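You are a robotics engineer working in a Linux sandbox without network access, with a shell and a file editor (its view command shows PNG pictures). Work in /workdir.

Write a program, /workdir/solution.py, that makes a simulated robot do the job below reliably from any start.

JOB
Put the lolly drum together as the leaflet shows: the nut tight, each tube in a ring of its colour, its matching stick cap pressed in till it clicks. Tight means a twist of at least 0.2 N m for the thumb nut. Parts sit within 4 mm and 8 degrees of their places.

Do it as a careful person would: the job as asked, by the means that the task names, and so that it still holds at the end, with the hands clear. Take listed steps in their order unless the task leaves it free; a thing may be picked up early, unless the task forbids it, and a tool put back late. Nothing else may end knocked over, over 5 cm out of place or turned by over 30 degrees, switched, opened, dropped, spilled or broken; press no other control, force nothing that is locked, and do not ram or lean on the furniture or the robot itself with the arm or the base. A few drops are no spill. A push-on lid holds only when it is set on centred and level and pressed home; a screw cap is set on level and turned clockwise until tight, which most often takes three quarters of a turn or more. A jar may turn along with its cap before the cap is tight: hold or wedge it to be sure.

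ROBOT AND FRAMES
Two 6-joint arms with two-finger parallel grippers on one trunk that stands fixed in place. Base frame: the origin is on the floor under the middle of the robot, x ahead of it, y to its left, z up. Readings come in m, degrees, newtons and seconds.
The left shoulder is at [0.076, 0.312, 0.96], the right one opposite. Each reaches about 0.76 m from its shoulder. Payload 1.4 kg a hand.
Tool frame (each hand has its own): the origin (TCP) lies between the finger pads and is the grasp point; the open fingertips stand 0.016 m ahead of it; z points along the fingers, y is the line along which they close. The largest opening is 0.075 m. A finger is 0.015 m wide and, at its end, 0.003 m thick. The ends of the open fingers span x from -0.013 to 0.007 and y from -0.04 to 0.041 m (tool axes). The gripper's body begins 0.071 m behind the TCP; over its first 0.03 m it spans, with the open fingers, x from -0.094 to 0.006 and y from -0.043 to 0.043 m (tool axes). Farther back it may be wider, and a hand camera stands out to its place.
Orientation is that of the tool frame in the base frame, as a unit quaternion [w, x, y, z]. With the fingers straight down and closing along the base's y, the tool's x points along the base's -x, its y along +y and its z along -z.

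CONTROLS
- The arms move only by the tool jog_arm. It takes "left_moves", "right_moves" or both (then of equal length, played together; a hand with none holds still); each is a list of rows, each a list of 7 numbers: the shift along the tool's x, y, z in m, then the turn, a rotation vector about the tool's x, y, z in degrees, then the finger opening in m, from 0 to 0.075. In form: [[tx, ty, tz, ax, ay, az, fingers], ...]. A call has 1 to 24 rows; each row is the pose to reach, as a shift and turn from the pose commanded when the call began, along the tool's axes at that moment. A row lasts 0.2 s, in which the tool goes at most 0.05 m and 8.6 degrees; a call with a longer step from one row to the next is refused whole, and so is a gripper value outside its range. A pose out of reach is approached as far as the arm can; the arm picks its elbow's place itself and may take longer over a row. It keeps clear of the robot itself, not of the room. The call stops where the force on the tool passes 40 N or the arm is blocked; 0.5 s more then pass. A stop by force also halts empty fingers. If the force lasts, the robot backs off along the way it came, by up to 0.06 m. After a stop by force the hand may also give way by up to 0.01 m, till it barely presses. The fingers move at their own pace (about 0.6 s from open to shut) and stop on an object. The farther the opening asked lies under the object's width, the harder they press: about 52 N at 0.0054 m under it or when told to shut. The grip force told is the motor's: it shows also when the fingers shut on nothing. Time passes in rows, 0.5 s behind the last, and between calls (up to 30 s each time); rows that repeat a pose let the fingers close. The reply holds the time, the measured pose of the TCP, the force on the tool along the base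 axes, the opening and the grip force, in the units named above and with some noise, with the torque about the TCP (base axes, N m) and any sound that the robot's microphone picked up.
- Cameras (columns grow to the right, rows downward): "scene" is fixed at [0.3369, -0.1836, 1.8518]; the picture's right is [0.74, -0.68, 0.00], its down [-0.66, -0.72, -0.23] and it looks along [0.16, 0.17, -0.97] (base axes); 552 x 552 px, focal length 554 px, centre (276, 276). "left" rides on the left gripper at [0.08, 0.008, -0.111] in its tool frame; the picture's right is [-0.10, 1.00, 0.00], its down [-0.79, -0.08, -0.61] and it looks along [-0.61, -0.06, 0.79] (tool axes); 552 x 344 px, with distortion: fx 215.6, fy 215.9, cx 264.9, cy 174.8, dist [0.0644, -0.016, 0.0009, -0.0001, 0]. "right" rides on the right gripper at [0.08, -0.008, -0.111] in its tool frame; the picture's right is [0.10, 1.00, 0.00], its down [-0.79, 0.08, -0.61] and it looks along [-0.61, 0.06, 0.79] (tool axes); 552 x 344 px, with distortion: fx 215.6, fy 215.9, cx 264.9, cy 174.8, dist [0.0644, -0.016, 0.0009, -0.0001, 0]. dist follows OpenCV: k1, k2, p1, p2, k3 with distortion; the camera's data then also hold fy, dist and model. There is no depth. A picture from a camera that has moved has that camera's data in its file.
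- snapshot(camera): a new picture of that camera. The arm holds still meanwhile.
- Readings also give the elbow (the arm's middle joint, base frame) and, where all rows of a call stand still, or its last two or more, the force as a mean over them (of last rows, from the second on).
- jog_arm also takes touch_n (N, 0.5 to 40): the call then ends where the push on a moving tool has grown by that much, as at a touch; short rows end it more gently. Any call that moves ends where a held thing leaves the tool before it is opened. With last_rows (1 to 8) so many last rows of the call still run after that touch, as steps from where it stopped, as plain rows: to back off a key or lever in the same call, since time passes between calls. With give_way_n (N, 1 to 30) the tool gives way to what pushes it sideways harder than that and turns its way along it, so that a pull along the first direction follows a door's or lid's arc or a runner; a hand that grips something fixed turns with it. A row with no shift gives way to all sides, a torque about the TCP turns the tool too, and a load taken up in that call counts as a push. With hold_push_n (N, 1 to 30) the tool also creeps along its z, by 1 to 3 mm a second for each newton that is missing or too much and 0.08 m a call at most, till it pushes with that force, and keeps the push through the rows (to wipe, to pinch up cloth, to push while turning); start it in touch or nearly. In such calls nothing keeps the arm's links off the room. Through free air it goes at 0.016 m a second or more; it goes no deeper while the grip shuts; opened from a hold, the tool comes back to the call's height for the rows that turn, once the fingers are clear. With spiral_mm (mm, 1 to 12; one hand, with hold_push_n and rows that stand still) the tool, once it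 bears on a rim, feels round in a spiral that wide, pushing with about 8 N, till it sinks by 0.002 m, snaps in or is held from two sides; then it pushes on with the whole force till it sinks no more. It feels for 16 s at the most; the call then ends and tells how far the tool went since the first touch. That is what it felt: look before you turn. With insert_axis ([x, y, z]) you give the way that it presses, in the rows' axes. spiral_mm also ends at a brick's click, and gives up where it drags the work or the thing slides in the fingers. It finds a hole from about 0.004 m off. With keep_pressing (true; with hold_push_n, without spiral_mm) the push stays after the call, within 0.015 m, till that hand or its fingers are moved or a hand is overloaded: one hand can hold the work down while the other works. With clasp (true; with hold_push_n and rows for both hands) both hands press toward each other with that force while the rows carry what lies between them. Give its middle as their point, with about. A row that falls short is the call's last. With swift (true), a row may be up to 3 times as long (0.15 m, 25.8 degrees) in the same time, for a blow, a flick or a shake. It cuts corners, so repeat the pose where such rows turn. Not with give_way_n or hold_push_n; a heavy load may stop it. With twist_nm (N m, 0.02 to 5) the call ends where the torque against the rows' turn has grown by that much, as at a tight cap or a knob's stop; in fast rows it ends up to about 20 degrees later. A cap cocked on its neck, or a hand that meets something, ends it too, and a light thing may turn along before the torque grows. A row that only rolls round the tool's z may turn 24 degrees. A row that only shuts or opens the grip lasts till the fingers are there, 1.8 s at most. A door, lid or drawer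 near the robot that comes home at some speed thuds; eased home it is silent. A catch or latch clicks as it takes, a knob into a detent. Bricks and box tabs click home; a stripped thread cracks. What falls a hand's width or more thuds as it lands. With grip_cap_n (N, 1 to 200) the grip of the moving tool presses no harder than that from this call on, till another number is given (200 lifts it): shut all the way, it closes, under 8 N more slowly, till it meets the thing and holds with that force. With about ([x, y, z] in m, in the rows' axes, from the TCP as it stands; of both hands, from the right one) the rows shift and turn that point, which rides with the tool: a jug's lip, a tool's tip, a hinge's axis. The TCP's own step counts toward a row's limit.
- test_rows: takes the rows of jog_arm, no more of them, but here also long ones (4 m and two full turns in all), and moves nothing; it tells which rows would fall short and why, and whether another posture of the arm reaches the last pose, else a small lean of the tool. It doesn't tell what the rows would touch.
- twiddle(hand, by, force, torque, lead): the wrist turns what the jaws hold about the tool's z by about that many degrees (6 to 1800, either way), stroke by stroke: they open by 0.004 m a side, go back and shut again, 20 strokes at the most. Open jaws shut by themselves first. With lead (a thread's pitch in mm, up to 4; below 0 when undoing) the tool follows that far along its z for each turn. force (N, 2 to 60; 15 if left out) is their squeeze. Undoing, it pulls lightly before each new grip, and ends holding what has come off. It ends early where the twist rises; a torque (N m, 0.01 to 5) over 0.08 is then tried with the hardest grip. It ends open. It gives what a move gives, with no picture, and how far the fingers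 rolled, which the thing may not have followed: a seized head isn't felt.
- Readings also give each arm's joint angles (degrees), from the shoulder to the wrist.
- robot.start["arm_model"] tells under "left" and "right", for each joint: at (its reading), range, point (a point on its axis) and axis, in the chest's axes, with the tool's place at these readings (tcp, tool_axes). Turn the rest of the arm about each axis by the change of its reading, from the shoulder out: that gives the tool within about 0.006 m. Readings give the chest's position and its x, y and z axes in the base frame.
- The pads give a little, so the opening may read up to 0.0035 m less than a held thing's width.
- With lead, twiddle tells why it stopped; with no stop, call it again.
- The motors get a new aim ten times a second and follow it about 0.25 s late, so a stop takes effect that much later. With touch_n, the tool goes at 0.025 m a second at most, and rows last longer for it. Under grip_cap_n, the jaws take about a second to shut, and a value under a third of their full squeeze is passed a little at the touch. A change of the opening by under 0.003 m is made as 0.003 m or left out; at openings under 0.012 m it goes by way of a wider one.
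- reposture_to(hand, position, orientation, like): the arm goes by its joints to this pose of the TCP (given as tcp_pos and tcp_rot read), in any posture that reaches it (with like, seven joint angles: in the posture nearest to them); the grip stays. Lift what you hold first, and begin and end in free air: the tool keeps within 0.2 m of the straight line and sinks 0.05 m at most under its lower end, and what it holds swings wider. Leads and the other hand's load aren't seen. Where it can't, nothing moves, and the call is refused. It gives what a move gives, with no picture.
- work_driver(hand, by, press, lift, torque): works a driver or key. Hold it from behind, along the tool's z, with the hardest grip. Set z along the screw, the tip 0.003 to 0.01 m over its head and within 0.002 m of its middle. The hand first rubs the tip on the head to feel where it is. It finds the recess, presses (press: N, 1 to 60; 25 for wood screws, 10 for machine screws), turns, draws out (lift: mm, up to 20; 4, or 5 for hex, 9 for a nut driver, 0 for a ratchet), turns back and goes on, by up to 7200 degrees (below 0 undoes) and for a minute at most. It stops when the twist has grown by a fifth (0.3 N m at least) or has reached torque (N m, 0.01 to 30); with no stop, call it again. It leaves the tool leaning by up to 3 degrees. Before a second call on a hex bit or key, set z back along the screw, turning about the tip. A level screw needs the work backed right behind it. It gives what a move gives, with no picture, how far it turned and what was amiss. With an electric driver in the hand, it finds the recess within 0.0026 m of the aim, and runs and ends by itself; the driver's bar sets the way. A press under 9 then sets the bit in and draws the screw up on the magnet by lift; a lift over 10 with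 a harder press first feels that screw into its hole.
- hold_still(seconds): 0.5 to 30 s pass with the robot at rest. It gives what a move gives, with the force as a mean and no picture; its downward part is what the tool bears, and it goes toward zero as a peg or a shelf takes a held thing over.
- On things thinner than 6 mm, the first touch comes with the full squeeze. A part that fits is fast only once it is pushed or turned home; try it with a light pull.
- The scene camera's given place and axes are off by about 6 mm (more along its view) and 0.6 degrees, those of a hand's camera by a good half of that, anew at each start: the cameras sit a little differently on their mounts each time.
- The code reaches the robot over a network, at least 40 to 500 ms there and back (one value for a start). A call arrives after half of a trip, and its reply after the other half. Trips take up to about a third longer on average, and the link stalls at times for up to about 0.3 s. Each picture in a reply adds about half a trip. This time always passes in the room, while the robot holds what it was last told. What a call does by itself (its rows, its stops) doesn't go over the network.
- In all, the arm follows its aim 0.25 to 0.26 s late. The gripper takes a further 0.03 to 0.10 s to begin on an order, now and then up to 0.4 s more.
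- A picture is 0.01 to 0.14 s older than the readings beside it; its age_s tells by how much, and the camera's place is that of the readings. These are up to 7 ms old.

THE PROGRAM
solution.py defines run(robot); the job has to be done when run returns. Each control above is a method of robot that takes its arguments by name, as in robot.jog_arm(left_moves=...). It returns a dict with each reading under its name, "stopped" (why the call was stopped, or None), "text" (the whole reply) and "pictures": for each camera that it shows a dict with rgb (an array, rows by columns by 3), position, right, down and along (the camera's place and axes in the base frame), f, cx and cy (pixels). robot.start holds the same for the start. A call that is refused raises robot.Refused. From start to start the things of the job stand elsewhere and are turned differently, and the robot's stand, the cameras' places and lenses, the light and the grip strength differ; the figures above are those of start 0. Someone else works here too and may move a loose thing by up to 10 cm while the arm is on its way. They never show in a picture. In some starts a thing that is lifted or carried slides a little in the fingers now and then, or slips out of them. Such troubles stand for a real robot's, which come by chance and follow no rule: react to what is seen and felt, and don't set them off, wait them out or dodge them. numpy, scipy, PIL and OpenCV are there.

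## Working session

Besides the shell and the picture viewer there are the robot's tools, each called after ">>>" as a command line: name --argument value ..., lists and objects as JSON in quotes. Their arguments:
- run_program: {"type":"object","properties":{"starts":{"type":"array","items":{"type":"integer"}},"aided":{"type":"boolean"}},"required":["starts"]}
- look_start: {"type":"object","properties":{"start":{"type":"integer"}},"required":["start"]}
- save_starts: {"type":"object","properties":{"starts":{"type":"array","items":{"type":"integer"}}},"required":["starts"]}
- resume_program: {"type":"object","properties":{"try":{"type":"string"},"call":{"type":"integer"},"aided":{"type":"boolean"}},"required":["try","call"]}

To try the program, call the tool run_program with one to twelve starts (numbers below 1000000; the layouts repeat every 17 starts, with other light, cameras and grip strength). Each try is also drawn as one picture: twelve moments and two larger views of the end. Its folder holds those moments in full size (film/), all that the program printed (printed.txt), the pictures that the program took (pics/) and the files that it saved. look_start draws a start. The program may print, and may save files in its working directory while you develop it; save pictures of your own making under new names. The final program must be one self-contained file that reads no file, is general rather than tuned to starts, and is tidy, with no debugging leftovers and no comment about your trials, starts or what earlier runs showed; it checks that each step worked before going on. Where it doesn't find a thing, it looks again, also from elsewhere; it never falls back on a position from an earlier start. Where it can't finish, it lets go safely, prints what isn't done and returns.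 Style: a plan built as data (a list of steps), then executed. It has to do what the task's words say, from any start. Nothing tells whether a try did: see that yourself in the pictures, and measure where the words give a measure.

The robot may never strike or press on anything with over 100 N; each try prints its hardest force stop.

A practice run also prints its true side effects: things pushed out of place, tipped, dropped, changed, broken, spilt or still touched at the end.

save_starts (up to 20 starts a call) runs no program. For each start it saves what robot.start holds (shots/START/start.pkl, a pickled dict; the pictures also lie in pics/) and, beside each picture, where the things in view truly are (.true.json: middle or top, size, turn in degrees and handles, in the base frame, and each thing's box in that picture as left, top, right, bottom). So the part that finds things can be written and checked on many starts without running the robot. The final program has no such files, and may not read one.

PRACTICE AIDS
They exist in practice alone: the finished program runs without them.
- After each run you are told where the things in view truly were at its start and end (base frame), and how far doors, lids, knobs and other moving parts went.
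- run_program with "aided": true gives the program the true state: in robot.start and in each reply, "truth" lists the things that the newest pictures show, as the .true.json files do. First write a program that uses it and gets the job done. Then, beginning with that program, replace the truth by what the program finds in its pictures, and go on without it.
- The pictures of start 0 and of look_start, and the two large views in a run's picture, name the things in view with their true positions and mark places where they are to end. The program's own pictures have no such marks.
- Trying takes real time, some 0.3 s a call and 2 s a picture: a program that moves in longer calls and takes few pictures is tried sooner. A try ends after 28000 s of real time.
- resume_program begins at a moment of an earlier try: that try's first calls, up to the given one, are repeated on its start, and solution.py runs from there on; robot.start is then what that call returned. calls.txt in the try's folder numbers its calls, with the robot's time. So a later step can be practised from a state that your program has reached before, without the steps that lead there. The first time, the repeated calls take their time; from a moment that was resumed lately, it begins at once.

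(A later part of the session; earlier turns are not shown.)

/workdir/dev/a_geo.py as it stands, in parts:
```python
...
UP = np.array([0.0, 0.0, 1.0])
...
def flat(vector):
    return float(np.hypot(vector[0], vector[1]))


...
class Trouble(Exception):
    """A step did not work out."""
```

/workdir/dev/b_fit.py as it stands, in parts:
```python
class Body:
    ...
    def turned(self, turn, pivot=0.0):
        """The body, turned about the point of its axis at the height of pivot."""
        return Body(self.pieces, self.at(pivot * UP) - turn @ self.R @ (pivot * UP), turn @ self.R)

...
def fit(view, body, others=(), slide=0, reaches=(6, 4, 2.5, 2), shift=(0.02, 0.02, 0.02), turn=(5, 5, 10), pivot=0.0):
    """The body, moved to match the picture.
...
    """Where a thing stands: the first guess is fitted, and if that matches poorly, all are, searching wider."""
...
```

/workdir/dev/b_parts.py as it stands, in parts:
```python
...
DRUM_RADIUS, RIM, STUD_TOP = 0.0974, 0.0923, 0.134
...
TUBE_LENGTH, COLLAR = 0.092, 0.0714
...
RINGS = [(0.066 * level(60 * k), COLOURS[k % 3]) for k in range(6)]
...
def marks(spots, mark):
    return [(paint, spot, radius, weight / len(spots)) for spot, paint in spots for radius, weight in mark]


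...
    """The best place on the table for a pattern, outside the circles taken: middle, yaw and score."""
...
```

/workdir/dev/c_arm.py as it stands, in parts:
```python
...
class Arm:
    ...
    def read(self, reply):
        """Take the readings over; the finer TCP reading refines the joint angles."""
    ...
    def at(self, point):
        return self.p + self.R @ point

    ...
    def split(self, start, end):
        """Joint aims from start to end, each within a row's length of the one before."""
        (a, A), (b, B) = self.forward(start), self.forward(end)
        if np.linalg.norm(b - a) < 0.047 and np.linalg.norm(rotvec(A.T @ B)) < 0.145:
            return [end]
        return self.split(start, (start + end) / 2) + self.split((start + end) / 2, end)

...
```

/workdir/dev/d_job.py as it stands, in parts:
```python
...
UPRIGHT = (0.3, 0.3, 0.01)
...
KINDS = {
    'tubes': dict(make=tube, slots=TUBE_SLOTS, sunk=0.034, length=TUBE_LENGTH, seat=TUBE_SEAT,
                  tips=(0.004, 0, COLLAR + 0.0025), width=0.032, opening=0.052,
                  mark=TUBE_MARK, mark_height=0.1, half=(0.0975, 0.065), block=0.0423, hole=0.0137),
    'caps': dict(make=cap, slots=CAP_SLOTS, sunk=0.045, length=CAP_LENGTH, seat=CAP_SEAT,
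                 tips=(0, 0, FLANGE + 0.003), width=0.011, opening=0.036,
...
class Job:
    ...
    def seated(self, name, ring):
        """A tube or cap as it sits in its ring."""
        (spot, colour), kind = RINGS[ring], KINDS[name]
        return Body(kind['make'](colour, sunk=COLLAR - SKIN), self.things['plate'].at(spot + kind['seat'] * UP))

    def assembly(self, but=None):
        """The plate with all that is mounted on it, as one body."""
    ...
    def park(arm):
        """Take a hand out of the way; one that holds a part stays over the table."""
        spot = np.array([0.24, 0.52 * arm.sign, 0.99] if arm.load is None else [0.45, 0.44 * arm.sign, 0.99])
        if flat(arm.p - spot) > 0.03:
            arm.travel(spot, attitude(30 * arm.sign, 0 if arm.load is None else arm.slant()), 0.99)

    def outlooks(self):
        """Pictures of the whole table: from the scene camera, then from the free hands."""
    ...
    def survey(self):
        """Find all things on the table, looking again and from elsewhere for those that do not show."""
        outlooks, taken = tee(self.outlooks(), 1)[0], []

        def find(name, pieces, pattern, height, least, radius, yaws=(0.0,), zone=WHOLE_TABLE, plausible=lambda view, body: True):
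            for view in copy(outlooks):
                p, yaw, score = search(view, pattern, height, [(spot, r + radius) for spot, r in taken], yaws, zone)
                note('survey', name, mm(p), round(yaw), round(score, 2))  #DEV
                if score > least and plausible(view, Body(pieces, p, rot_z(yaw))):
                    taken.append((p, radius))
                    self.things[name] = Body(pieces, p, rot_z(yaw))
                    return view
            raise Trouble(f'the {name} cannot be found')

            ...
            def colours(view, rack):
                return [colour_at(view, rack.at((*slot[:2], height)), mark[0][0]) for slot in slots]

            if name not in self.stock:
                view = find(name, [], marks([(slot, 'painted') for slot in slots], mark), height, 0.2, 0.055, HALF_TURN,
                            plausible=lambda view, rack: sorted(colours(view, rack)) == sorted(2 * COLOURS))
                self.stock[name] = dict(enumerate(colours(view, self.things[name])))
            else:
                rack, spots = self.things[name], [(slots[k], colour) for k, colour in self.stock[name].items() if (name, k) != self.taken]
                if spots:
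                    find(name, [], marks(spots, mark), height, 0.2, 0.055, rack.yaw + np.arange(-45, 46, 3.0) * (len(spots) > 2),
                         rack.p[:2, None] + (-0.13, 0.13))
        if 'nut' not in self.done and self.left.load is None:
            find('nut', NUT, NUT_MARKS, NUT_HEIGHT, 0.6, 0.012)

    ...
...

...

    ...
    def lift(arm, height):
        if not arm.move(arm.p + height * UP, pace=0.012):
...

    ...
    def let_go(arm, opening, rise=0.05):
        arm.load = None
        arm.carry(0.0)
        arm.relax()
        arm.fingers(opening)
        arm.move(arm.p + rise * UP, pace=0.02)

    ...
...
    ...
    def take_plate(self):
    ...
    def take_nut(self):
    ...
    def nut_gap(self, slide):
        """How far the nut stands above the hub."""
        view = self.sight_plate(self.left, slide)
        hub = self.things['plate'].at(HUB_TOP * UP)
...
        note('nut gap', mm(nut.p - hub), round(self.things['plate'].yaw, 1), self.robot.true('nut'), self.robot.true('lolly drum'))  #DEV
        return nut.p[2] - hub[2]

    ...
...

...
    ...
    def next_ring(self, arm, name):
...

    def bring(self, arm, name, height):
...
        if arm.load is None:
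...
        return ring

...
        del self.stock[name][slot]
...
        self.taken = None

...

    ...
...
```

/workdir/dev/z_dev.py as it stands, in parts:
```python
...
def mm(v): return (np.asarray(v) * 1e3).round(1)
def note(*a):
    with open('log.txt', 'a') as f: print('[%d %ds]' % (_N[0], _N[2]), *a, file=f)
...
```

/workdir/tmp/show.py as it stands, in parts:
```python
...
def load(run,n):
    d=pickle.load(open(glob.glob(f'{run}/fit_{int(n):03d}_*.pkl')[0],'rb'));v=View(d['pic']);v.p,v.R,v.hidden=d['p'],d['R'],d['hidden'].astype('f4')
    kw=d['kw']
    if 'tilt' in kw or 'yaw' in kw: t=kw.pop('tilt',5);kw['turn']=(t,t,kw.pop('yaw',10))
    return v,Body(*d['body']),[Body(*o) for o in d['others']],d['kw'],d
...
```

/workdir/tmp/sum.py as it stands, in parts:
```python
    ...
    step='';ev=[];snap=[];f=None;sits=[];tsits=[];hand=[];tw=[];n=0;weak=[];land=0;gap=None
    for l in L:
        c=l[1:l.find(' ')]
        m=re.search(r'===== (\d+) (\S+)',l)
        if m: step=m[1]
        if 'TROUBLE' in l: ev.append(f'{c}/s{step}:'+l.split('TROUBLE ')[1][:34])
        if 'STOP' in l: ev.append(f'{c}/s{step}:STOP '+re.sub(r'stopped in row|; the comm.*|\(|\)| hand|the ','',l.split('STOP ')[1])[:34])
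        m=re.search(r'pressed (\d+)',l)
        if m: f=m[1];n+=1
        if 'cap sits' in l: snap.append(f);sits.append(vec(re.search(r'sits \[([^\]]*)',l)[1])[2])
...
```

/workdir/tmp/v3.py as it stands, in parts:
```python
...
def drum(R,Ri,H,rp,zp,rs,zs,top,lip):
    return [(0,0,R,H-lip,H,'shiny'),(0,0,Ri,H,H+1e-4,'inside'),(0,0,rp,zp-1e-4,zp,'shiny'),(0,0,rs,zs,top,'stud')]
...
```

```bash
        """The plate on the drum, as a picture shows it."""
        guesses = [self.assembly().turned(rot_z(turn)) for turn in (0, -16, 16, -32, -48, -64)]
        plate = locate(view, guesses, others, 0.55, slide=slide, reaches=(8, 6, 4, 2.5, 2))
        return Body(PLATE, plate.p, plate.R)

    def sight_plate(self, arm, slide=20):
        """Find the plate on the drum; gives the picture."""
        view = arm.view()
        self.things['plate'] = self.plate_in(view, slide, [] if arm.load is None else [arm.placed(arm.load)])
        arm.level_by(view, self.things['plate'])
        return view

    def overlook(self, arm, ring):
        """Bring a free hand over a ring and find the plate; gives the picture."""
        self.park(self.other(arm))
        spot = self.things['plate'].at(RINGS[ring][0] + 0.095 * UP)
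        heading, tilt = self.choose(arm, spot, WIDEST, range(20, 56, 4))
        arm.travel(spot - 0.01 * level(heading), attitude(heading, tilt), CLEAR)
        return self.sight_plate(arm, 60)

    def sight_seated(self, view, name, ring, least=0.35, others=()):
        """Find a tube or cap in its ring."""
        return locate(view, [self.seated(name, ring)], [self.assembly((name, ring)), *others], least, 8,
                      shift=(0.001, 0.002, 0.005), turn=UPRIGHT)

    def sight_both(self, arm, slide=12):
        """Find the plate and the held part in one picture; gives the picture and the part."""
        view, held = self.sight_plate(arm, slide), None
        held = arm.placed(arm.load)
        options = dict(slide=10, shift=(0.0004, 0.002, 0.006), turn=(1.5, 1.5, 0.01), pivot=(arm.p - held.p) @ held.R[:, 2])
        try:
            found = locate(view, [held], [self.assembly()], 0.35, **options)
        except Trouble:
            if held.pieces is not NUT:
                raise
            # Gripped at a slant, the nut hides between the fingers; it is then taken to sit as it was gripped.
            return view, held
        note('in hand', mm(arm.local(found.p) - arm.load.p), round(found.tilt, 1))  #DEV
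        return view, found

    def sight_from_side(self, arm, held):
        """Have the other hand see how a part lies that has slid: its lean toward its own hand's camera hardly shows there."""
        mine, view = self.things['plate'], self.watch(self.other(arm), held.p)
        theirs = self.plate_in(view, 60, [held])
        view.p, view.R = mine.at((view.p - theirs.p) @ theirs.R), mine.R @ theirs.R.T @ view.R
        pivot = (arm.p - held.p) @ held.R[:, 2]
        found = [fit(view, held.turned(rot(np.radians(turn) * arm.R[:, 1]), pivot), [self.assembly()], slide=16,
                     shift=(0.001, 0.008, 0.005), turn=(8, 0.5, 0.01), pivot=pivot) for turn in (0, -8, 8, -16, 16)]
        best = max(found, key=lambda body: body.support)
        note('from side', mm(best.p - held.p), round(best.tilt, 1), round(best.support, 2), self.robot.near(best))  #DEV
        self.park(self.other(arm))
        return best if best.support > 0.4 else held

    # Handling.

    @staticmethod
    def grasp(arm, body, grip, R, width, others=(), **options):
        """From just above a thing, come down on it by sight and shut the fingers with the TCP at grip."""
        arm.move(body.p + grip + 0.022 * UP, R, pace=0.02)
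        view = arm.view()
        body = locate(view, [body], others, 0.45, slide=12, **options)
        if 'turn' not in options:
            arm.level_by(view, body)
        arm.reach(body.p + grip, R, pace=0.008, across=0.0015, height=0.0015)
        arm.fingers(0.0)
        note('shut', mm(arm.p - body.p - grip), arm.opening, arm.force)  #DEV
        if abs(arm.opening - width) > 0.004:
            raise Trouble('the fingers did not close on the part')
        arm.hold(body.moved(-arm.R[:, 1] * arm.local(body.p + grip)[1]))
        arm.source = arm.p.copy(), arm.R

    @staticmethod
    def lift(arm, height):
        if not arm.move(arm.p + height * UP, pace=0.012):
            raise Trouble('the part does not come up')

    @staticmethod
    def let_go(arm, opening, rise=0.05):
        arm.load = None
        arm.carry(0.0)
        arm.relax()
        arm.fingers(opening)
        arm.move(arm.p + rise * UP, pace=0.02)

    def hover(self, arm, held, spot, lead, across, via=()):
        """Take the held part upright to where its axis, at the height of lead, will sink onto a spot of the plate."""
        point, goal = arm.local(held.at(lead * UP)), self.things['plate'].at(spot)
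        R = between(held.R[:, 2], UP) @ arm.R
        arm.reach(goal - 0.005 * arm.sinking(point), R, point, [(goal + rise * UP - R @ point, R) for rise in via],
                  0.02 if via else 0.01, across=across, height=0.002)

    def approach(self, arm, spot, opening, height):
        """Bring the foot of the held part by sight to just over a spot of the plate; the hand is to end at a height over the plate."""
        self.park(self.other(arm))
        R = attitude(*self.choose(arm, self.things['plate'].at((*spot[:2], height)), opening, [arm.slant()]))
        arm.travel(self.things['plate'].at(spot + 0.04 * UP) + 0.035 * R[:, 0] * (1, 1, 0) - R @ arm.load.p, R, CLEAR)
        held = self.sight_both(arm, 60)[1]
        if held.pieces is not NUT and (self.aside or np.linalg.norm(arm.local(held.p) - arm.load.p) > 0.005):
            held = self.sight_from_side(arm, held)
            arm.hold(held)
        self.hover(arm, held, spot, 0.0, 0.002, [0.035])

    def line_up(self, arm, spot, lead, leeway):
        """Look and correct till the held part hovers true; gives the picture and the part as last seen."""
        for nudges in range(5):
            view, held = self.sight_both(arm)
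            point = arm.local(held.at(lead * UP))
            off = arm.at(point) - self.things['plate'].at(spot)
            note('off', mm(off), mm(off + off[2] * arm.sinking(point))[:2], self.robot.near(held))  #DEV
            if np.linalg.norm(arm.local(held.p) - arm.load.p) > 0.008:
                raise Trouble('the part has slid in the fingers')
            if nudges == 4 or flat(off + off[2] * arm.sinking(point)) < leeway and 0.001 < off[2] < 0.012:
                return view, held
            self.hover(arm, held, spot, lead, 0.7 * leeway)

    def insert(self, arm, spot, depth, leeway):
        """Lower the held part till its foot is by depth past a spot of the plate; gives the picture and the part as last seen."""
        for shift in DITHER[:8]:
            _, held = self.line_up(arm, spot + (0.0004 + leeway) * shift, 0.0, leeway)
            arm.lower(held.p[2] - self.things['plate'].at(spot)[2] + depth + 0.004, arm.local(held.p))
            view, held = self.sight_both(arm)
            off, ray = held.p - self.things['plate'].at(spot), held.p - view.p
            note('landed', mm(off), self.robot.near(held))  #DEV
            if off[2] < -depth / 2 and flat(off) < 0.003 + 2 * leeway:
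                return view, held
            # The part rests on a rim, so its height is known, and with that its distance from the camera.
            arm.load = arm.load.moved(np.clip(-off[2] / ray[2] * ray * (1, 1, 0), -0.001, 0.001) @ arm.R)
            arm.move(arm.p + (0.005 - off[2]) * UP, pace=0.005, free=False)
        raise Trouble('the part does not go in')

    # The plate.

    def watch_drum(self):
        """Find the drum and its yaw with the right camera, which then stays beside it."""
        view = self.watch(self.right, self.things['drum'].p)
        drum = locate(view, [self.things['drum']], least=0.35, turn=(5, 5, 0.01), **WIDE)
        drum = fit(view, drum, turn=(5, 5, 0.01))
        self.right.level_by(view, drum)
        drum.R = rot_z(label_yaw(view, drum))
        self.things['drum'] = drum
        return drum

    def take_plate(self):
        arm, plate, drum = self.left, self.things['plate'], self.watch_drum()
        grip, turn = (HUB_TOP - 0.004) * UP, wrap(drum.yaw - plate.yaw, 180)
        heading, tilt = self.choose(arm, plate.p + grip, 0.06, range(24, 56, 2),
                                    also=lambda h, t: arm.reaches(drum.p + grip + (STUD_TOP + 0.02) * UP, attitude(h + turn, t)))
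        R, arm.grip = attitude(heading, tilt), WIDEST
        arm.travel(plate.p + grip + 0.065 * UP - 0.02 * level(heading), R, CLEAR)
        view = arm.view()
        plate = locate(view, [plate.turned(rot_z(turn)) for turn in (0, -12, 12)], least=0.6, **WIDE)
        arm.level_by(view, plate)
        arm.grip = 0.06
        self.grasp(arm, plate, grip, R, 0.038)
        arm.carry(3.0)
        self.lift(arm, 0.03)

    def fit_plate(self):
        """Lower the plate over the stud and onto the key, led by the other hand's camera."""
        arm = self.left
        if arm.load is None:
            self.take_plate()
        drum, held = self.watch_drum(), arm.load
        R = rot_z(wrap(drum.yaw - arm.placed(held).yaw, 180)) @ between(arm.placed(held).R[:, 2], UP) @ arm.R
        arm.travel(drum.at((0, 0, STUD_TOP + 0.025)) - R @ held.p, R, TABLE + STUD_TOP + 0.055)
        seen, slide, catches, nudges = arm.placed(held), 40, 0, 0
        for _ in range(40):
            view = self.right.view()
            seen = locate(view, [seen.turned(rot_z(turn)) for turn in (0, -10, 10, -20, 20)], least=0.5, slide=slide, reaches=(8, 6, 4, 2.5, 2))
            off = seen.p - drum.at((0, 0, RIM))
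            if off[2] < 0.004 and flat(off) < 0.005:
                note('plate off', mm(off), 'seated')  #DEV
                break
            if off[2] > 0.04:
                locate(view, [drum], [seen], 0.3, shift=(0.001, 0.001, 0.001), turn=UPRIGHT)
            # On its way down the plate meets the stud's tip, then the mouth of its own bore meets it, then the key.
            meets, below, leeway = next(stage for stage in ((0.0417, 0.031, 0.0015), (0.0257, 0.015, 0.0007), (0.012, -0.004, 0.004))
                                        if off[2] > stage[1] + 0.004 or stage[1] < 0)
            keyed, sinking = below < 0, arm.sinking(held.p)
            miss = off - (0 if keyed else 0.001) * DITHER[catches] - meets * UP
            twist = rot_z(seen.yaw + wrap(drum.yaw - seen.yaw, 180) + 3 * keyed * DITHER[catches][0]) @ seen.R.T
            note('plate off', mm(off), mm(miss + miss[2] * sinking)[:2], np.degrees(rotvec(twist)), catches)  #DEV
            before, slide = arm.placed(held), 12
            aligned = flat(miss + miss[2] * sinking) < leeway and np.linalg.norm(rotvec(twist)) < np.radians(2.5)
            if nudges < 3 and not (aligned and 0.0015 < miss[2] < 0.009):
                arm.reach(before.p - miss - 0.004 * sinking, twist @ arm.R, held.p, pace=0.01,
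                          across=0.7 * leeway, height=0.002, tries=2 if keyed else 6)
                nudges += 1
            else:
                passed = arm.lower(off[2] - below + 0.002, held.p) > off[2] - below - 0.004
                catches, nudges = 0 if passed else min(catches + 1, len(DITHER) - 1), 0
            after = arm.placed(held)
            seen = Body(PLATE, seen.p + after.p - before.p, after.R @ before.R.T @ seen.R)
        else:
            raise Trouble('the plate does not go down over the post')
        self.things['plate'] = Body(PLATE, arm.placed(held).p, rot_z(seen.yaw))
        self.done.add('plate')
        self.let_go(arm, 0.06)
        self.park(self.right)

    # The nut.

    def berth(self):
        """Where the drum is best worked on: near both arms, and reached without touching a rack."""
        start = self.things['plate'].p
        ends = np.array([(x, y, start[2]) for x in np.arange(0.47, 0.6, 0.005) for y in np.arange(-0.06, 0.16, 0.005)])
        paths = start + np.linspace(0.3, 1, 9)[:, None, None] * (ends - start)
        cost = np.max([np.hypot(*(ends - arm.base)[:, :2].T) for arm in (self.left, self.right)], 0)
        for name, kind in KINDS.items():
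            outside = np.maximum(np.abs((paths - self.things[name].p) @ self.things[name].R)[..., :2] - kind['half'], 0)
            cost += 6 * np.maximum(DRUM_RADIUS + 0.02 - np.linalg.norm(outside, axis=2).min(0), 0)
        return ends[cost.argmin()]

    def take_nut(self):
        arm, nut = self.left, self.things['nut']
        if arm.load is not None:
            return
        stud = self.berth() + STUD_TIP + 0.02 * level(0)
        heading, tilt = self.choose(arm, nut.p + 0.018 * UP, 0.05, range(10, 56, 2),
                                    also=lambda h, t: arm.reaches(stud + 0.05 * UP, attitude(bearing(stud - arm.base), t)))
        R, grip, arm.grip = attitude(heading, tilt), (tip_depth(tilt) + 0.004) * UP - 0.003 * level(heading), 0.05
        arm.travel(nut.p + grip + 0.065 * UP - 0.02 * level(heading), R, CLEAR)
        nut = locate(arm.view(), [nut], least=0.45, turn=UPRIGHT, **WIDE)
        self.grasp(arm, nut, grip, R, 0.029, turn=UPRIGHT)
        self.lift(arm, 0.02)

    def pull_drum(self, slack=0.02):
        """Drag the drum by the hub to its berth, with a free hand."""
        arm, plate = self.right if self.right.load is None else self.left, self.things['plate']
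        if 'nut' not in self.done:
            self.take_nut()
        if flat(self.berth() - plate.p) < slack:
            return
        self.park(self.other(arm))
        heading, tilt = self.choose(arm, plate.at(0.03 * UP), 0.06, range(16, 56, 2))
        R, arm.grip = attitude(heading, tilt), 0.06
        arm.travel(plate.at(0.09 * UP) - 0.02 * level(heading), R, CLEAR)
        self.sight_plate(arm, 60)
        plate = self.things['plate']
        shift = self.berth() - plate.p
        arm.reach(plate.at((PLATE_TOP + tip_depth(tilt) + 0.006) * UP), R, via=[(plate.at(0.07 * UP), R)], pace=0.01, across=0.002)
        arm.fingers(0.0)
        note('hub', arm.opening)  #DEV
        if abs(arm.opening - 0.038) > 0.004:
            raise Trouble('the fingers did not close on the hub')
        start, goal = arm.p.copy(), arm.p + shift * (1 + 0.01 / flat(shift))
        for force in (10.0, 13.0, 16.0, 20.0):
            way = (goal - arm.p) * (1, 1, 0)
            if way @ shift < 0.012 * flat(shift):
                break
            arm.move(goal, R, pace=0.012, free=False, pull=force * way / flat(way))
            note('pulled', mm(arm.p - goal), arm.force, np.degrees(rotvec(arm.R @ R.T)))  #DEV
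        self.things['plate'] = plate.moved((arm.p - start) * (1, 1, 0))
        self.let_go(arm, 0.06, 0.06)
        self.sight_plate(arm, 40)
        if flat(self.things['plate'].p - plate.p - shift) > 0.04:
            raise Trouble('the drum did not come along')
        self.done.add('pulled')

    def start_nut(self):
        arm = self.left
        self.take_nut()
        self.approach(arm, STUD_TIP, 0.05, STUD_TIP[2] + 0.02)
        self.insert(arm, STUD_TIP, 0.007, 0.0007)
        self.done.add('nut')
        self.let_go(arm, 0.05, 0.02)

    def sweep(self, spot):
        """The tilt and the headings, clockwise, of a long stroke round a spot."""
        arm, options = self.left, []
        ahead = bearing(spot - arm.base)
        for tilt in range(8, 50, 2):
            ends = []
            for way in (1, -1):
                turn = 0
                while turn < 80 and all(arm.reaches(spot + rise * UP, attitude(ahead + way * (turn + 5), tilt)) for rise in (0, 0.015)):
                    turn += 5
                ends.append(ahead + way * turn)
            options.append((ends[0] - ends[1] - 1.5 * tilt, tilt, *ends))
        note('sweep', np.round(max(options)))  #DEV
        _, tilt, first, last = max(options)
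        if first - last < 50:
            raise Trouble('the nut is too far off to be turned')
        return tilt, first, last

    def nut_gap(self, slide):
        """How far the nut stands above the hub."""
        view = self.sight_plate(self.left, slide)
        hub = self.things['plate'].at(HUB_TOP * UP)
        nut = locate(view, [Body(NUT, hub + 0.003 * UP)], least=0.3, shift=(0.0005, 0.0005, 0.004), turn=UPRIGHT)
        note('nut gap', mm(nut.p - hub), round(self.things['plate'].yaw, 1), self.robot.true('nut'), self.robot.true('lolly drum'))  #DEV
        return nut.p[2] - hub[2]

    def tighten_nut(self):
        """Turn the nut stroke by stroke till it sits on the hub and resists the wrist."""
        arm = self.left
        tilt, first, last = self.sweep(self.things['plate'].at((HUB_TOP + 0.022) * UP))
        arm.grip = 0.05
        arm.travel(self.things['plate'].at((HUB_TOP + 0.055) * UP), attitude(first, tilt), CLEAR if self.aside else 0.9)
        gap, headings = self.nut_gap(60), np.linspace(first, last, 11)
        knurl = attitude(0, tilt).T @ np.array([0.003, 0, -0.008])
        for stroke in range(40):
            spot = self.things['plate'].at((HUB_TOP + max(gap, 0.0) + tip_depth(tilt) - 0.004) * UP)
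            poses = [(spot - attitude(h, tilt) @ knurl, attitude(h, tilt)) for h in headings]
            arm.reach(spot, poses[0][1], knurl, pace=0.015, across=0.002, height=0.0015)
            arm.fingers(0.0)
            if abs(arm.opening - 0.029) > 0.004:
                raise Trouble('the fingers did not close on the nut')
            o = arm.opening  #DEV
            span = 10 if gap > 0.001 else 2
            for k in range(1, 11, span):
                arm.move(*poses[k + span - 1], via=poses[k:k + span - 1], pace=0.04, free=False)
                note('stroke', stroke, o, mm(arm.at(knurl) - spot), np.degrees(rotvec(arm.R @ poses[k + span - 1][1].T)), arm.force, arm.torque * 100)  #DEV
                twist = arm.torque[2]
                if twist > TIGHT or arm.opening < 0.02:
                    break
            arm.relax()
            arm.fingers(0.05)
            back = [pose for pose, h in zip(poses, headings) if wrap(h - bearing(-arm.R[:, 0])) > 5][::-1] or poses[:1]
            arm.move(*back[-1], via=back[:-1], pace=0.04)
            gap = self.nut_gap(15)
            if twist > TIGHT and gap < 0.002:
                break
        else:
            raise Trouble('the nut does not get tight')
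        arm.move(arm.p + 0.04 * UP)

    # Tubes and caps.

    @staticmethod
    def grip_on(name, heading, tilt):
        """Where the TCP lies from the foot of a tube or cap that it holds."""
        return rot_z(heading) @ KINDS[name]['tips'] - attitude(heading, tilt) @ TIP

    def fetch(self, arm, name, ring):
        """Take a part of the ring's colour from its rack, held so that it can go to its seat."""
        kind, rack, colour = KINDS[name], self.rack(name), RINGS[ring][1]
        slot = min((k for k, paint in self.stock[name].items() if paint == colour), key=lambda k: flat(rack.at(kind['slots'][k]) - arm.base))
        top, goal = (p + self.grip_on(name, 0, 30)[2] * UP for p in (rack.at(kind['slots'][slot]), self.seated(name, ring).p))
        ahead = bearing(top - arm.base)
        _, tilt = self.choose(arm, goal, kind['opening'], range(14, 56, 2), also=lambda h, t: (
            arm.reaches(goal + 0.085 * UP, attitude(h, t)) and arm.reaches(top + 0.07 * UP, attitude(ahead, t))))
        heading, _ = self.choose(arm, top, kind['opening'], [tilt])
        R, arm.grip = attitude(heading, tilt), kind['opening']
        self.park(self.other(arm))
        arm.travel(top + 0.06 * UP - 0.01 * level(heading), R, CLEAR)
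        view = arm.view()
        many = name == 'tubes' or len(self.stock[name]) > 3
        self.things[name] = rack = locate(view, [rack], least=0.45, turn=(5, 5, 10) if many else (0.3, 0.3, 2), **WIDE)
        if many:
            arm.level_by(view, rack)
        part = Body(kind['make'](colour, sunk=kind['sunk']), rack.at(kind['slots'][slot]))
        self.grasp(arm, part, self.grip_on(name, heading, tilt), R, kind['width'], [self.rack(name, slot)],
                   shift=(0.001, 0.004, 0.003), turn=UPRIGHT)
        arm.load.pieces, self.taken = kind['make'](colour), (name, slot)
        self.lift(arm, kind['sunk'] + 0.015)
        trick(self, arm, name)  #DEV

    def next_ring(self, arm, name):
        """The farthest ring that lacks a part of this kind, and is of the colour of the one that was taken."""
        rings = [k for k in range(6) if k not in self.filled[name]
                 and (self.taken is None or RINGS[k][1] == self.stock[name][self.taken[1]])]
        return max(rings, key=lambda k: flat(self.things['plate'].at(RINGS[k][0]) - arm.base))

    def bring(self, arm, name, height):
        """Carry a part to a height over the next ring; gives the ring."""
        kind, ring = KINDS[name], self.next_ring(arm, name)
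        if arm.load is None:
            self.fetch(arm, name, ring)
        self.approach(arm, RINGS[ring][0] + height * UP, kind['opening'], kind['seat'] + self.grip_on(name, 0, 30)[2])
        return ring

    def book(self, ring):
        """Take note that the part that was taken is now in a ring."""
        name, slot = self.taken
        del self.stock[name][slot]
        self.filled[name].append(ring)
        self.taken = None

    def check_seat(self, view, name, ring):
        off = self.sight_seated(view, name, ring).p - self.seated(name, ring).p
        note(name[:-1] + ' sits', mm(off), self.robot.near(self.seated(name, ring)))  #DEV
        if np.linalg.norm(off) > 0.0035:
            raise Trouble('the part does not sit in its place')

    def set_tube(self, count):
        arm = self.right
        if len(self.filled['tubes']) < count:
            ring = self.bring(arm, 'tubes', PLATE_TOP)
            foot = arm.local(self.insert(arm, RINGS[ring][0] + PLATE_TOP * UP, 0.012, 0.0025)[1].p)
            seat = self.seated('tubes', ring).p
            arm.move(seat + 0.001 * UP - arm.R @ foot, pace=0.015, free=False)
            note('down', mm(arm.at(foot) - seat), arm.force)  #DEV
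            self.book(ring)
            self.let_go(arm, KINDS['tubes']['opening'])
            view = self.sight_plate(arm)
        else:
            view = self.overlook(arm, self.filled['tubes'][-1])
        self.check_seat(view, 'tubes', self.filled['tubes'][-1])

    def regrip_cap(self, ring):
        """Take hold of a cap that stands loose in its tube, and raise its plug out of the mouth."""
        arm, kind = self.left, KINDS['caps']
        arm.grip = kind['opening']
        part = self.sight_seated(self.overlook(arm, ring), 'caps', ring)
        heading, tilt = self.choose(arm, part.p + self.grip_on('caps', 0, 30)[2] * UP, kind['opening'], range(14, 56, 2))
        self.grasp(arm, part, self.grip_on('caps', heading, tilt), attitude(heading, tilt), kind['width'],
                   [self.assembly(('caps', ring))], shift=(0.001, 0.004, 0.003), turn=UPRIGHT)
        arm.load.pieces = kind['make'](RINGS[ring][1])
        self.filled['caps'].remove(ring)
        slot = next(k for k in range(6) if k not in self.stock['caps'])
        self.stock['caps'][slot], self.taken = RINGS[ring][1], ('caps', slot)
        self.lift(arm, 0.012)

    def set_cap(self, count):
        """Feed a cap's stick and plug into its tube, and press it till it clicks."""
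        arm = self.left
        if count in self.done:
            return self.check_seat(self.overlook(arm, self.filled['caps'][-1]), 'caps', self.filled['caps'][-1])
        arm.heard = ''
        if len(self.filled['caps']) < count:
            ring = self.bring(arm, 'caps', MOUTH)
            view, held = self.insert(arm, RINGS[ring][0] + MOUTH * UP, 0.008, 0.003)
        else:
            ring = self.filled['caps'][-1]
            self.regrip_cap(ring)
            view, held = self.sight_both(arm)
        mouth = self.sight_seated(view, 'tubes', ring, 0.3, [held]).at(TUBE_LENGTH * UP) - self.things['plate'].p
        mouth = np.array([*(mouth @ self.things['plate'].R)[:2], MOUTH])
        note('mouth', mm(mouth - RINGS[ring][0]))  #DEV
        self.hover(arm, held, mouth, PLUG, 0.001)
        plug = arm.local(self.line_up(arm, mouth, PLUG, 0.0012)[1].at(PLUG * UP))
        arm.lower(arm.at(plug)[2] - self.things['plate'].at(mouth)[2] + 0.006, plug)
        self.book(ring)
        arm.load = None
        how = HOW[(count + SEED) % len(HOW)]  #DEV
        note('how', how)  #DEV
        if how != 'pinch':  #DEV
            arm.fingers(0.016)
            if how == 'repinch': arm.relax(); arm.fingers(0.0)  #DEV
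            else: arm.lower(arm.at(TIP)[2] - self.seated('caps', ring).at(FLANGE * UP)[2], TIP)
        for force in (6, 8, 10, 12, 14, 16, 19, 22, 25, 28):
            arm.bear(-force * UP, point=TIP)
            note('pressed', force, mm(arm.at(TIP) - self.seated('caps', ring).at(FLANGE * UP)), arm.force)  #DEV
            if 'snap' in arm.heard:
                self.done.add(count)
                break
        self.let_go(arm, KINDS['caps']['opening'], 0.04)
        if count not in self.done:
            raise Trouble('the cap has not clicked')
        self.check_seat(self.sight_plate(arm), 'caps', ring)

    # Mishaps.

    def free_hands(self):
        """Open the hands that are shut without carrying anything."""
        for arm in (self.left, self.right):
            if arm.load is not None and arm.opening < 0.005 or arm.load is None and arm.grip < 0.02:
                self.let_go(arm, min(arm.opening + 0.02, WIDEST), 0.04)

    def recover(self):
        """Look over the table anew and find out what has become of a part that slipped."""
        self.free_hands()
        self.survey()
        if 'pulled' in self.done:
            self.pull_drum(0.04)
        if self.taken is not None:
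            name = self.taken[0]
            arm = self.right if name == 'tubes' else self.left
            if arm.load is None:
                ring = self.next_ring(arm, name)
                view = self.overlook(arm, ring)
                with suppress(Trouble):
                    self.sight_seated(view, name, ring, 0.6)
                    self.book(ring)
                self.taken = None

    def finish(self):
        """Put back what is still held, and take the hands clear."""
        with suppress(Trouble, self.robot.Refused):
            self.free_hands()
        for arm in (self.left, self.right):
            with suppress(Trouble, self.robot.Refused):
                if arm.load is not None:
                    p, R = arm.source
                    arm.travel(p + 0.06 * UP, R, CLEAR)
                    arm.settle(p + 0.06 * UP)
                    arm.move(p, R, pace=0.008, free=False)
                    self.let_go(arm, min(arm.opening + 0.02, WIDEST))
            with suppress(Trouble, self.robot.Refused):
                self.park(arm)


# ---------------------------------------------------------------- the plan

PLAN = [('find the things on the table', Job.survey),
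        ('put the plate on the post', Job.fit_plate),
        ('pick up the nut', Job.take_nut),
        ('draw the drum within reach of both hands', Job.pull_drum),
        ('set the nut on the stud', Job.start_nut),
        ('tighten the nut', Job.tighten_nut),
        *[(f'put tube {count} in a ring of its colour', Job.set_tube, count) for count in range(1, 7)],
        *[(f'press stick cap {count} into a tube of its colour', Job.set_cap, count) for count in range(1, 7)]]

# A step is tried once for each of these angles (degrees), by which the hands come from another side.
ATTEMPTS = (0.0, 20.0, -20.0, 35.0, -35.0)


def run(robot):
    robot = Spy(robot)  #DEV
    job = Job(robot)
    job, first = dev_start(job)  #DEV
    for number, (title, step, *details) in enumerate(PLAN):
        if number < first: continue  #DEV
        for job.aside in ATTEMPTS:
            note('=====', number, step.__name__, job.aside)  #DEV
            try:
                if job.aside:
                    job.recover()
                step(job, *details)
                break
            except (Trouble, robot.Refused) as trouble:
                note('TROUBLE', trouble); robot.snapshot(camera='scene')  #DEV
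                print(f'Trying to {title}: {trouble}.')
        else:
            job.finish()
            print('Not done: ' + '; '.join(title for title, *_ in PLAN[number:]) + '.')
            return
        save_state(job, str(number))  #DEV
    job.finish()
    print('The lolly drum is put together.')
EOF
python3 - <<'EOF'
def sub(path, old, new):
    s=open(path).read(); assert s.count(old)==1,(path,old,s.count(old)); open(path,'w').write(s.replace(old,new))
sub('/workdir/dev/a_geo.py',"import cv2\n","from contextlib import suppress\nfrom copy import copy\nfrom itertools import tee\n\nimport cv2\n")
f='/workdir/dev/b_parts.py'
sub(f,'''    """The paint of a level ring, and how much of it shows."""
    amounts = [view.paint(colour, circle(middle, radius)).mean() for colour in COLOURS]
    return COLOURS[int(np.argmax(amounts))], max(amounts)
''','''    """The paint of a level ring."""
    return max(COLOURS, key=lambda colour: view.paint(colour, circle(middle, radius)).mean())
''')
sub(f,"def search(view, marks, height, taken=(), yaws=(0.0,), zone=((0.37, 0.80), (-0.45, 0.50)), cell=0.002):","def search(view, marks, height, taken, yaws, zone, cell=0.002):")
sub(f,"TABLE = 0.72\n","TABLE, WHOLE_TABLE = 0.72, ((0.37, 0.80), (-0.45, 0.50))\n")
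sub('/workdir/dev/d_job.py',"view, held = self.sight_plate(arm, slide), None","view = self.sight_plate(arm, slide)")
sub('/workdir/dev/b_fit.py',"def locate(view, guesses, others=(), least=0.5, **options):","def locate(view, guesses, others=(), least=0.5, slide=0, **options):")
sub('/workdir/dev/b_fit.py',"""    found = fit(view, guesses[0], others, **options)
    if found.support < least + 0.15:
        wider = {**options, 'slide': max(options.get('slide', 0), 24), 'reaches': (10, 8, 6, 4, 2.5, 2)}""","""    found = fit(view, guesses[0], others, slide=slide, **options)
    if found.support < least + 0.15:
        wider = {**options, 'slide': max(slide, 24), 'reaches': (10, 8, 6, 4, 2.5, 2)}""")
EOF
cat > dev/x_exp.py <<'EOF'
NOSCENE = False
HOW = ['pinch', 'flange', 'repinch']
SEED = 0
def trick(job, arm, name): pass
def dev_start(job):
    global SEED
    SEED = int(abs(job.left.p[1]) * 1e4) % 3
    return job, 0
EOF
cat > build.sh <<'EOF'
#!/bin/bash
# usage: build.sh [experiment file]   (dev build)
cd /workdir; cat dev/a_geo.py dev/b_vis.py <(echo;echo) dev/b_fit.py <(echo;echo) dev/b_parts.py <(echo;echo) dev/c_arm.py dev/z_dev.py ${1:-dev/x_exp.py} dev/d_job.py > solution.py; python3 -c "import ast;ast.parse(open('/workdir/solution.py').read())"; python3 -m pyflakes solution.py 2>/dev/null | head
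EOF
./build.sh; grep -n "line_up(arm, RINGS\|sight_seated" dev/d_job.py | head -3; python3 -c "import pyflakes" 
```

```text
194:    def sight_seated(self, view, name, ring, least=0.35, others=()):
554:        off = self.sight_seated(view, name, ring).p - self.seated(name, ring).p
578:        part = self.sight_seated(self.overlook(arm, ring), 'caps', ring)Traceback (most recent call last):
  File "<string>", line 1, in <module>
    import pyflakes
ModuleNotFoundError: No module named 'pyflakes'
```

```bash
cd /workdir && grep -h "mouth" runs/019_*/log.txt | sed 's/.*mouth \[//; s/\]//' | awk '{printf "%.1f ", sqrt($1*$1+$2*$2)}'; echo; wc -l dev/d_job.py; sed -n 1,20p dev/d_job.py | head -5
```

```text
1.2 0.6 0.6 0.3 1.0 0.6 0.4 0.4 0.3 0.4 0.2 0.7 0.5 0.9 0.6 0.4 0.7 0.3 0.5 0.5 0.5 0.3 0.9 0.5 0.4 0.8 0.4 0.3 0.2 1.1 0.1 0.4 0.4 0.6 0.6 0.5 0.5 0.4 0.5 0.7 0.7 0.4 0.6 0.4 
704 dev/d_job.py
# ---------------------------------------------------------------- the job

CLEAR = 0.96
HALF_TURN = np.arange(-180, 0, 3.0)
WIDE = dict(slide=60, reaches=(10, 8, 6, 4, 2.5, 2))
```

```bash
cd /workdir && cat > tmp/ed.py <<'EOF'
def sub(path, old, new):
    path=path if path.startswith('/') else '/workdir/dev/'+path
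    s=open(path).read(); assert s.count(old)==1,(path,old,s.count(old)); open(path,'w').write(s.replace(old,new))
def between(path, a, b, new):
    """replace from the start of a up to (not including) b"""
    path=path if path.startswith('/') else '/workdir/dev/'+path
    s=open(path).read(); assert s.count(a)==1,(a,s.count(a)); i=s.index(a); j=s.index(b,i); open(path,'w').write(s[:i]+new+s[j:])
EOF
python3 - <<'EOF'
exec(open('/workdir/tmp/ed.py').read())
f='d_job.py'
sub('a_geo.py',"from copy import copy\nfrom itertools import tee\n","")
sub(f,"""        self.taken = None
        self.done = set()
""","""        self.taken = None
        self.clicked = 0
        self.done = set()
""")
sub(f,"""        outlooks, taken = tee(self.outlooks(), 1)[0], []

        def find(""","""        outlooks, views, taken = self.outlooks(), [], []

        def pictures():
            yield from views
            for view in outlooks:
                views.append(view)
                yield view

        def find(""")
sub(f,"for view in copy(outlooks):","for view in pictures():")
between(f,"""            else:
                rack, spots =""","        if 'nut' not in self.done and self.left.load is None","""            elif len(self.stock[name]) > (0 if abs(self.aside) > 30 else 2):
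                # One or two parts are easily mistaken from afar, and do not show how their rack is turned.
                rack, spots = self.things[name], [(slots[k], colour) for k, colour in self.stock[name].items()]
                with suppress(Trouble):
                    find(name, [], marks(spots, mark), height, 0.2, 0.055, rack.yaw + np.arange(-45, 46, 3.0) * (len(spots) > 2),
                         rack.p[:2, None] + (-0.13, 0.13))
""")
sub(f,"""        arm = self.left
        if arm.load is None:
            self.take_plate()
""","""        arm = self.left
        if 'plate' in self.done:
            return
        if arm.load is None:
            self.take_plate()
""")
sub(f,"""        self.done.add('plate')
        self.let_go(arm, 0.06)
        self.park(self.right)
""","""        self.let_go(arm, 0.06)
        off = locate(self.right.view(), [seen], slide=6).p - drum.at((0, 0, RIM))
        note('plate sits', mm(off))  #DEV
        if np.linalg.norm(off) > 0.005:
            raise Trouble('the plate has not stayed on the drum')
        self.done.add('plate')
        self.park(self.right)
""")
sub(f,"""        if 'nut' not in self.done:
            self.take_nut()
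        if flat(""","""        self.take_nut()
        self.done.add('pulled')
        if flat(""")
sub(f,"""            raise Trouble('the drum did not come along')
        self.done.add('pulled')
""","""            raise Trouble('the drum did not come along')
""")
sub(f,"""        if arm.load is not None:
            return
        stud =""","""        if arm.load is not None or 'nut' in self.done:
            return
        stud =""")
sub(f,"""        self.let_go(arm, 0.05, 0.02)
""","""        self.let_go(arm, 0.05, 0.02)
        self.nut_gap(20)
""")
sub(f,"""        arm = self.left
        self.take_nut()
        self.approach""","""        arm = self.left
        if 'nut' in self.done:
            return
        self.take_nut()
        self.approach""")
sub(f,"""        arm.load.pieces, self.taken = kind['make'](colour), (name, slot)
""","""        arm.load.pieces, self.taken = kind['make'](colour), (name, slot, ring)
        del self.stock[name][slot]
""")
between(f,"    def next_ring(","    def check_seat(","""    def bring(self, arm, name, height):
        \"\"\"Carry a part to a height over the farthest ring that lacks one; gives the ring.\"\"\"
        kind = KINDS[name]
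        if arm.load is None:
            rings = [k for k in range(6) if k not in self.filled[name]]
            self.fetch(arm, name, max(rings, key=lambda k: flat(self.seated(name, k).p - arm.base)))
        ring = self.taken[2]
        self.approach(arm, RINGS[ring][0] + height * UP, kind['opening'], kind['seat'] + self.grip_on(name, 0, 30)[2])
        return ring

""")
sub(f,"""            self.book(ring)
            self.let_go(arm, KINDS['tubes']""","""            self.filled['tubes'].append(ring)
            self.let_go(arm, KINDS['tubes']""")
between(f,"        self.filled['caps'].remove(ring)","        self.lift(arm, 0.012)","        self.filled['caps'].remove(ring)\n")
sub(f,"if count in self.done:\n            return self.check_seat","if self.clicked == count:\n            return self.check_seat")
between(f,"        mouth = self.sight_seated(view, 'tubes'","        mouth = np.array([*(mouth","""        mouth = fit(view, self.seated('tubes', ring), [held, self.assembly(('tubes', ring))], shift=(0.001, 0.001, 0.0003), turn=UPRIGHT)
        mouth = mouth.at(TUBE_LENGTH * UP) - self.things['plate'].p
""")
sub(f,"        self.book(ring)\n        arm.load = None","        self.filled['caps'].append(ring)\n        arm.load = None")
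sub(f,"                self.done.add(count)","                self.clicked = count")
sub(f,"if count not in self.done:","if self.clicked < count:")
sub(f,"""        for arm in (self.left, self.right):
            if arm.load is not None and arm.opening""","""        reply = self.robot.hold_still(seconds=0.5)
        for arm in (self.left, self.right):
            arm.read(reply)
            if arm.load is not None and arm.opening""")
between(f,"        if self.taken is not None:\n            name =","    def finish(","""        if self.taken is not None:
            name, slot, ring = self.taken
            arm = self.right if name == 'tubes' else self.left
            if arm.load is None and len(self.stock[name]) + len(self.filled[name]) < 6:
                view = self.overlook(arm, ring)
                try:
                    self.sight_seated(view, name, ring, 0.6)
                    self.filled[name].append(ring)
                except Trouble:
                    self.stock[name][slot] = RINGS[ring][1]

""")
sub(f,"    def sight_seated(self, view, name, ring, least=0.35, others=()):","    def sight_seated(self, view, name, ring, least=0.4):")
sub(f,"[self.assembly((name, ring)), *others], least, 8,\n                      shift","[self.assembly((name, ring))], least, 8, shift")
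EOF
./build.sh; python3 - <<'EOF'
import re
s=open('/workdir/tmp/sum.py').read()
s=s.replace("f=m[1];n+=1","f=m[1]+how;n+=1").replace("    for l in L:\n","    how=''\n    for l in L:\n        m=re.search(r'\\] how (\\w)',l)\n        if m: how=m[1]\n        if 'from side' in l: ev.append(l[1:l.find(' ')]+':'+re.sub(' +',' ',l.split('] ',1)[1]))\n")
open('/workdir/tmp/sum.py','w').write(s)
EOF
```

```text
(no output)
```

```bash
cd /workdir && cat > tmp/lint.py <<'EOF'
import ast,builtins,sys,re
src=open(sys.argv[1] if len(sys.argv)>1 else '/workdir/solution.py').read();T=ast.parse(src)
def bound(n):
    s=set()
    for x in ast.walk(n):
        if isinstance(x,ast.Name) and not isinstance(x.ctx,ast.Load): s.add(x.id)
        elif isinstance(x,(ast.FunctionDef,ast.ClassDef)): s.add(x.name)
        elif isinstance(x,ast.arg): s.add(x.arg)
        elif isinstance(x,ast.alias): s.add((x.asname or x.name).split('.')[0])
        elif isinstance(x,ast.ExceptHandler) and x.name: s.add(x.name)
    return s
G=set(dir(builtins));F=[]
for n in T.body:
    if isinstance(n,ast.FunctionDef): G.add(n.name);F.append(n)
    elif isinstance(n,ast.ClassDef): G.add(n.name);F+=[m for m in n.body if isinstance(m,ast.FunctionDef)]
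    else: G|=bound(n)
for f in F:
    b=bound(f);loads={x.id for x in ast.walk(f) if isinstance(x,ast.Name) and isinstance(x.ctx,ast.Load)}
    if loads-b-G: print('undefined in',f.name,loads-b-G)
    u={x for x in b-loads if x not in('_','self',f.name)}
    if u: print('unused in',f.name,u)
attrs={x.attr for x in ast.walk(T) if isinstance(x,ast.Attribute) and isinstance(x.ctx,ast.Store)}|{f.name for f in F}
for x in ast.walk(T):
    if isinstance(x,ast.Attribute) and isinstance(x.value,ast.Name) and x.value.id in('self','arm','job','Job') and x.attr not in attrs and not x.attr.startswith('__'): print('no attr',x.attr,x.lineno)
for g in sorted((G-set(dir(builtins)))|{f.name for f in F}):
    if len(re.findall(r'\b'+g+r'\b',src))<2 and g!='run' and not g.startswith('__'): print('never used',g)
EOF
python3 - <<'EOF'
exec(open('/workdir/tmp/ed.py').read())
f='d_job.py'
sub(f,"""            except (Trouble, robot.Refused) as trouble:
                note('TROUBLE', trouble); robot.snapshot(camera='scene')  #DEV
""","""            except (Trouble, robot.Refused, ValueError) as trouble:
                note('TROUBLE', trouble, '@', _where()); robot.snapshot(camera='scene')  #DEV
""")
open('/workdir/dev/z_dev.py','a').write('''def _where():
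    import sys, traceback
    return '>'.join(f.name for f in traceback.extract_tb(sys.exc_info()[2])[1:])
''')
s=open('/workdir/tmp/sum.py').read()
s=s.replace("l.split('TROUBLE ')[1][:34]","l.split('TROUBLE ')[1][:26]+'@'+l.split('@ ')[-1][-44:]")
open('/workdir/tmp/sum.py','w').write(s)
s=open('/workdir/build.sh').read().replace("python3 -m pyflakes solution.py 2>/dev/null | head","python3 tmp/lint.py");open('/workdir/build.sh','w').write(s)
EOF
./build.sh
```

```text
unused in save_state {'keep'}
unused in trick {'name', 'arm', 'job'}
unused in dev_start {'SEED'}
unused in choose {'heading'}
unused in survey {'body'}
unused in take_nut {'h'}
never used load_state
```

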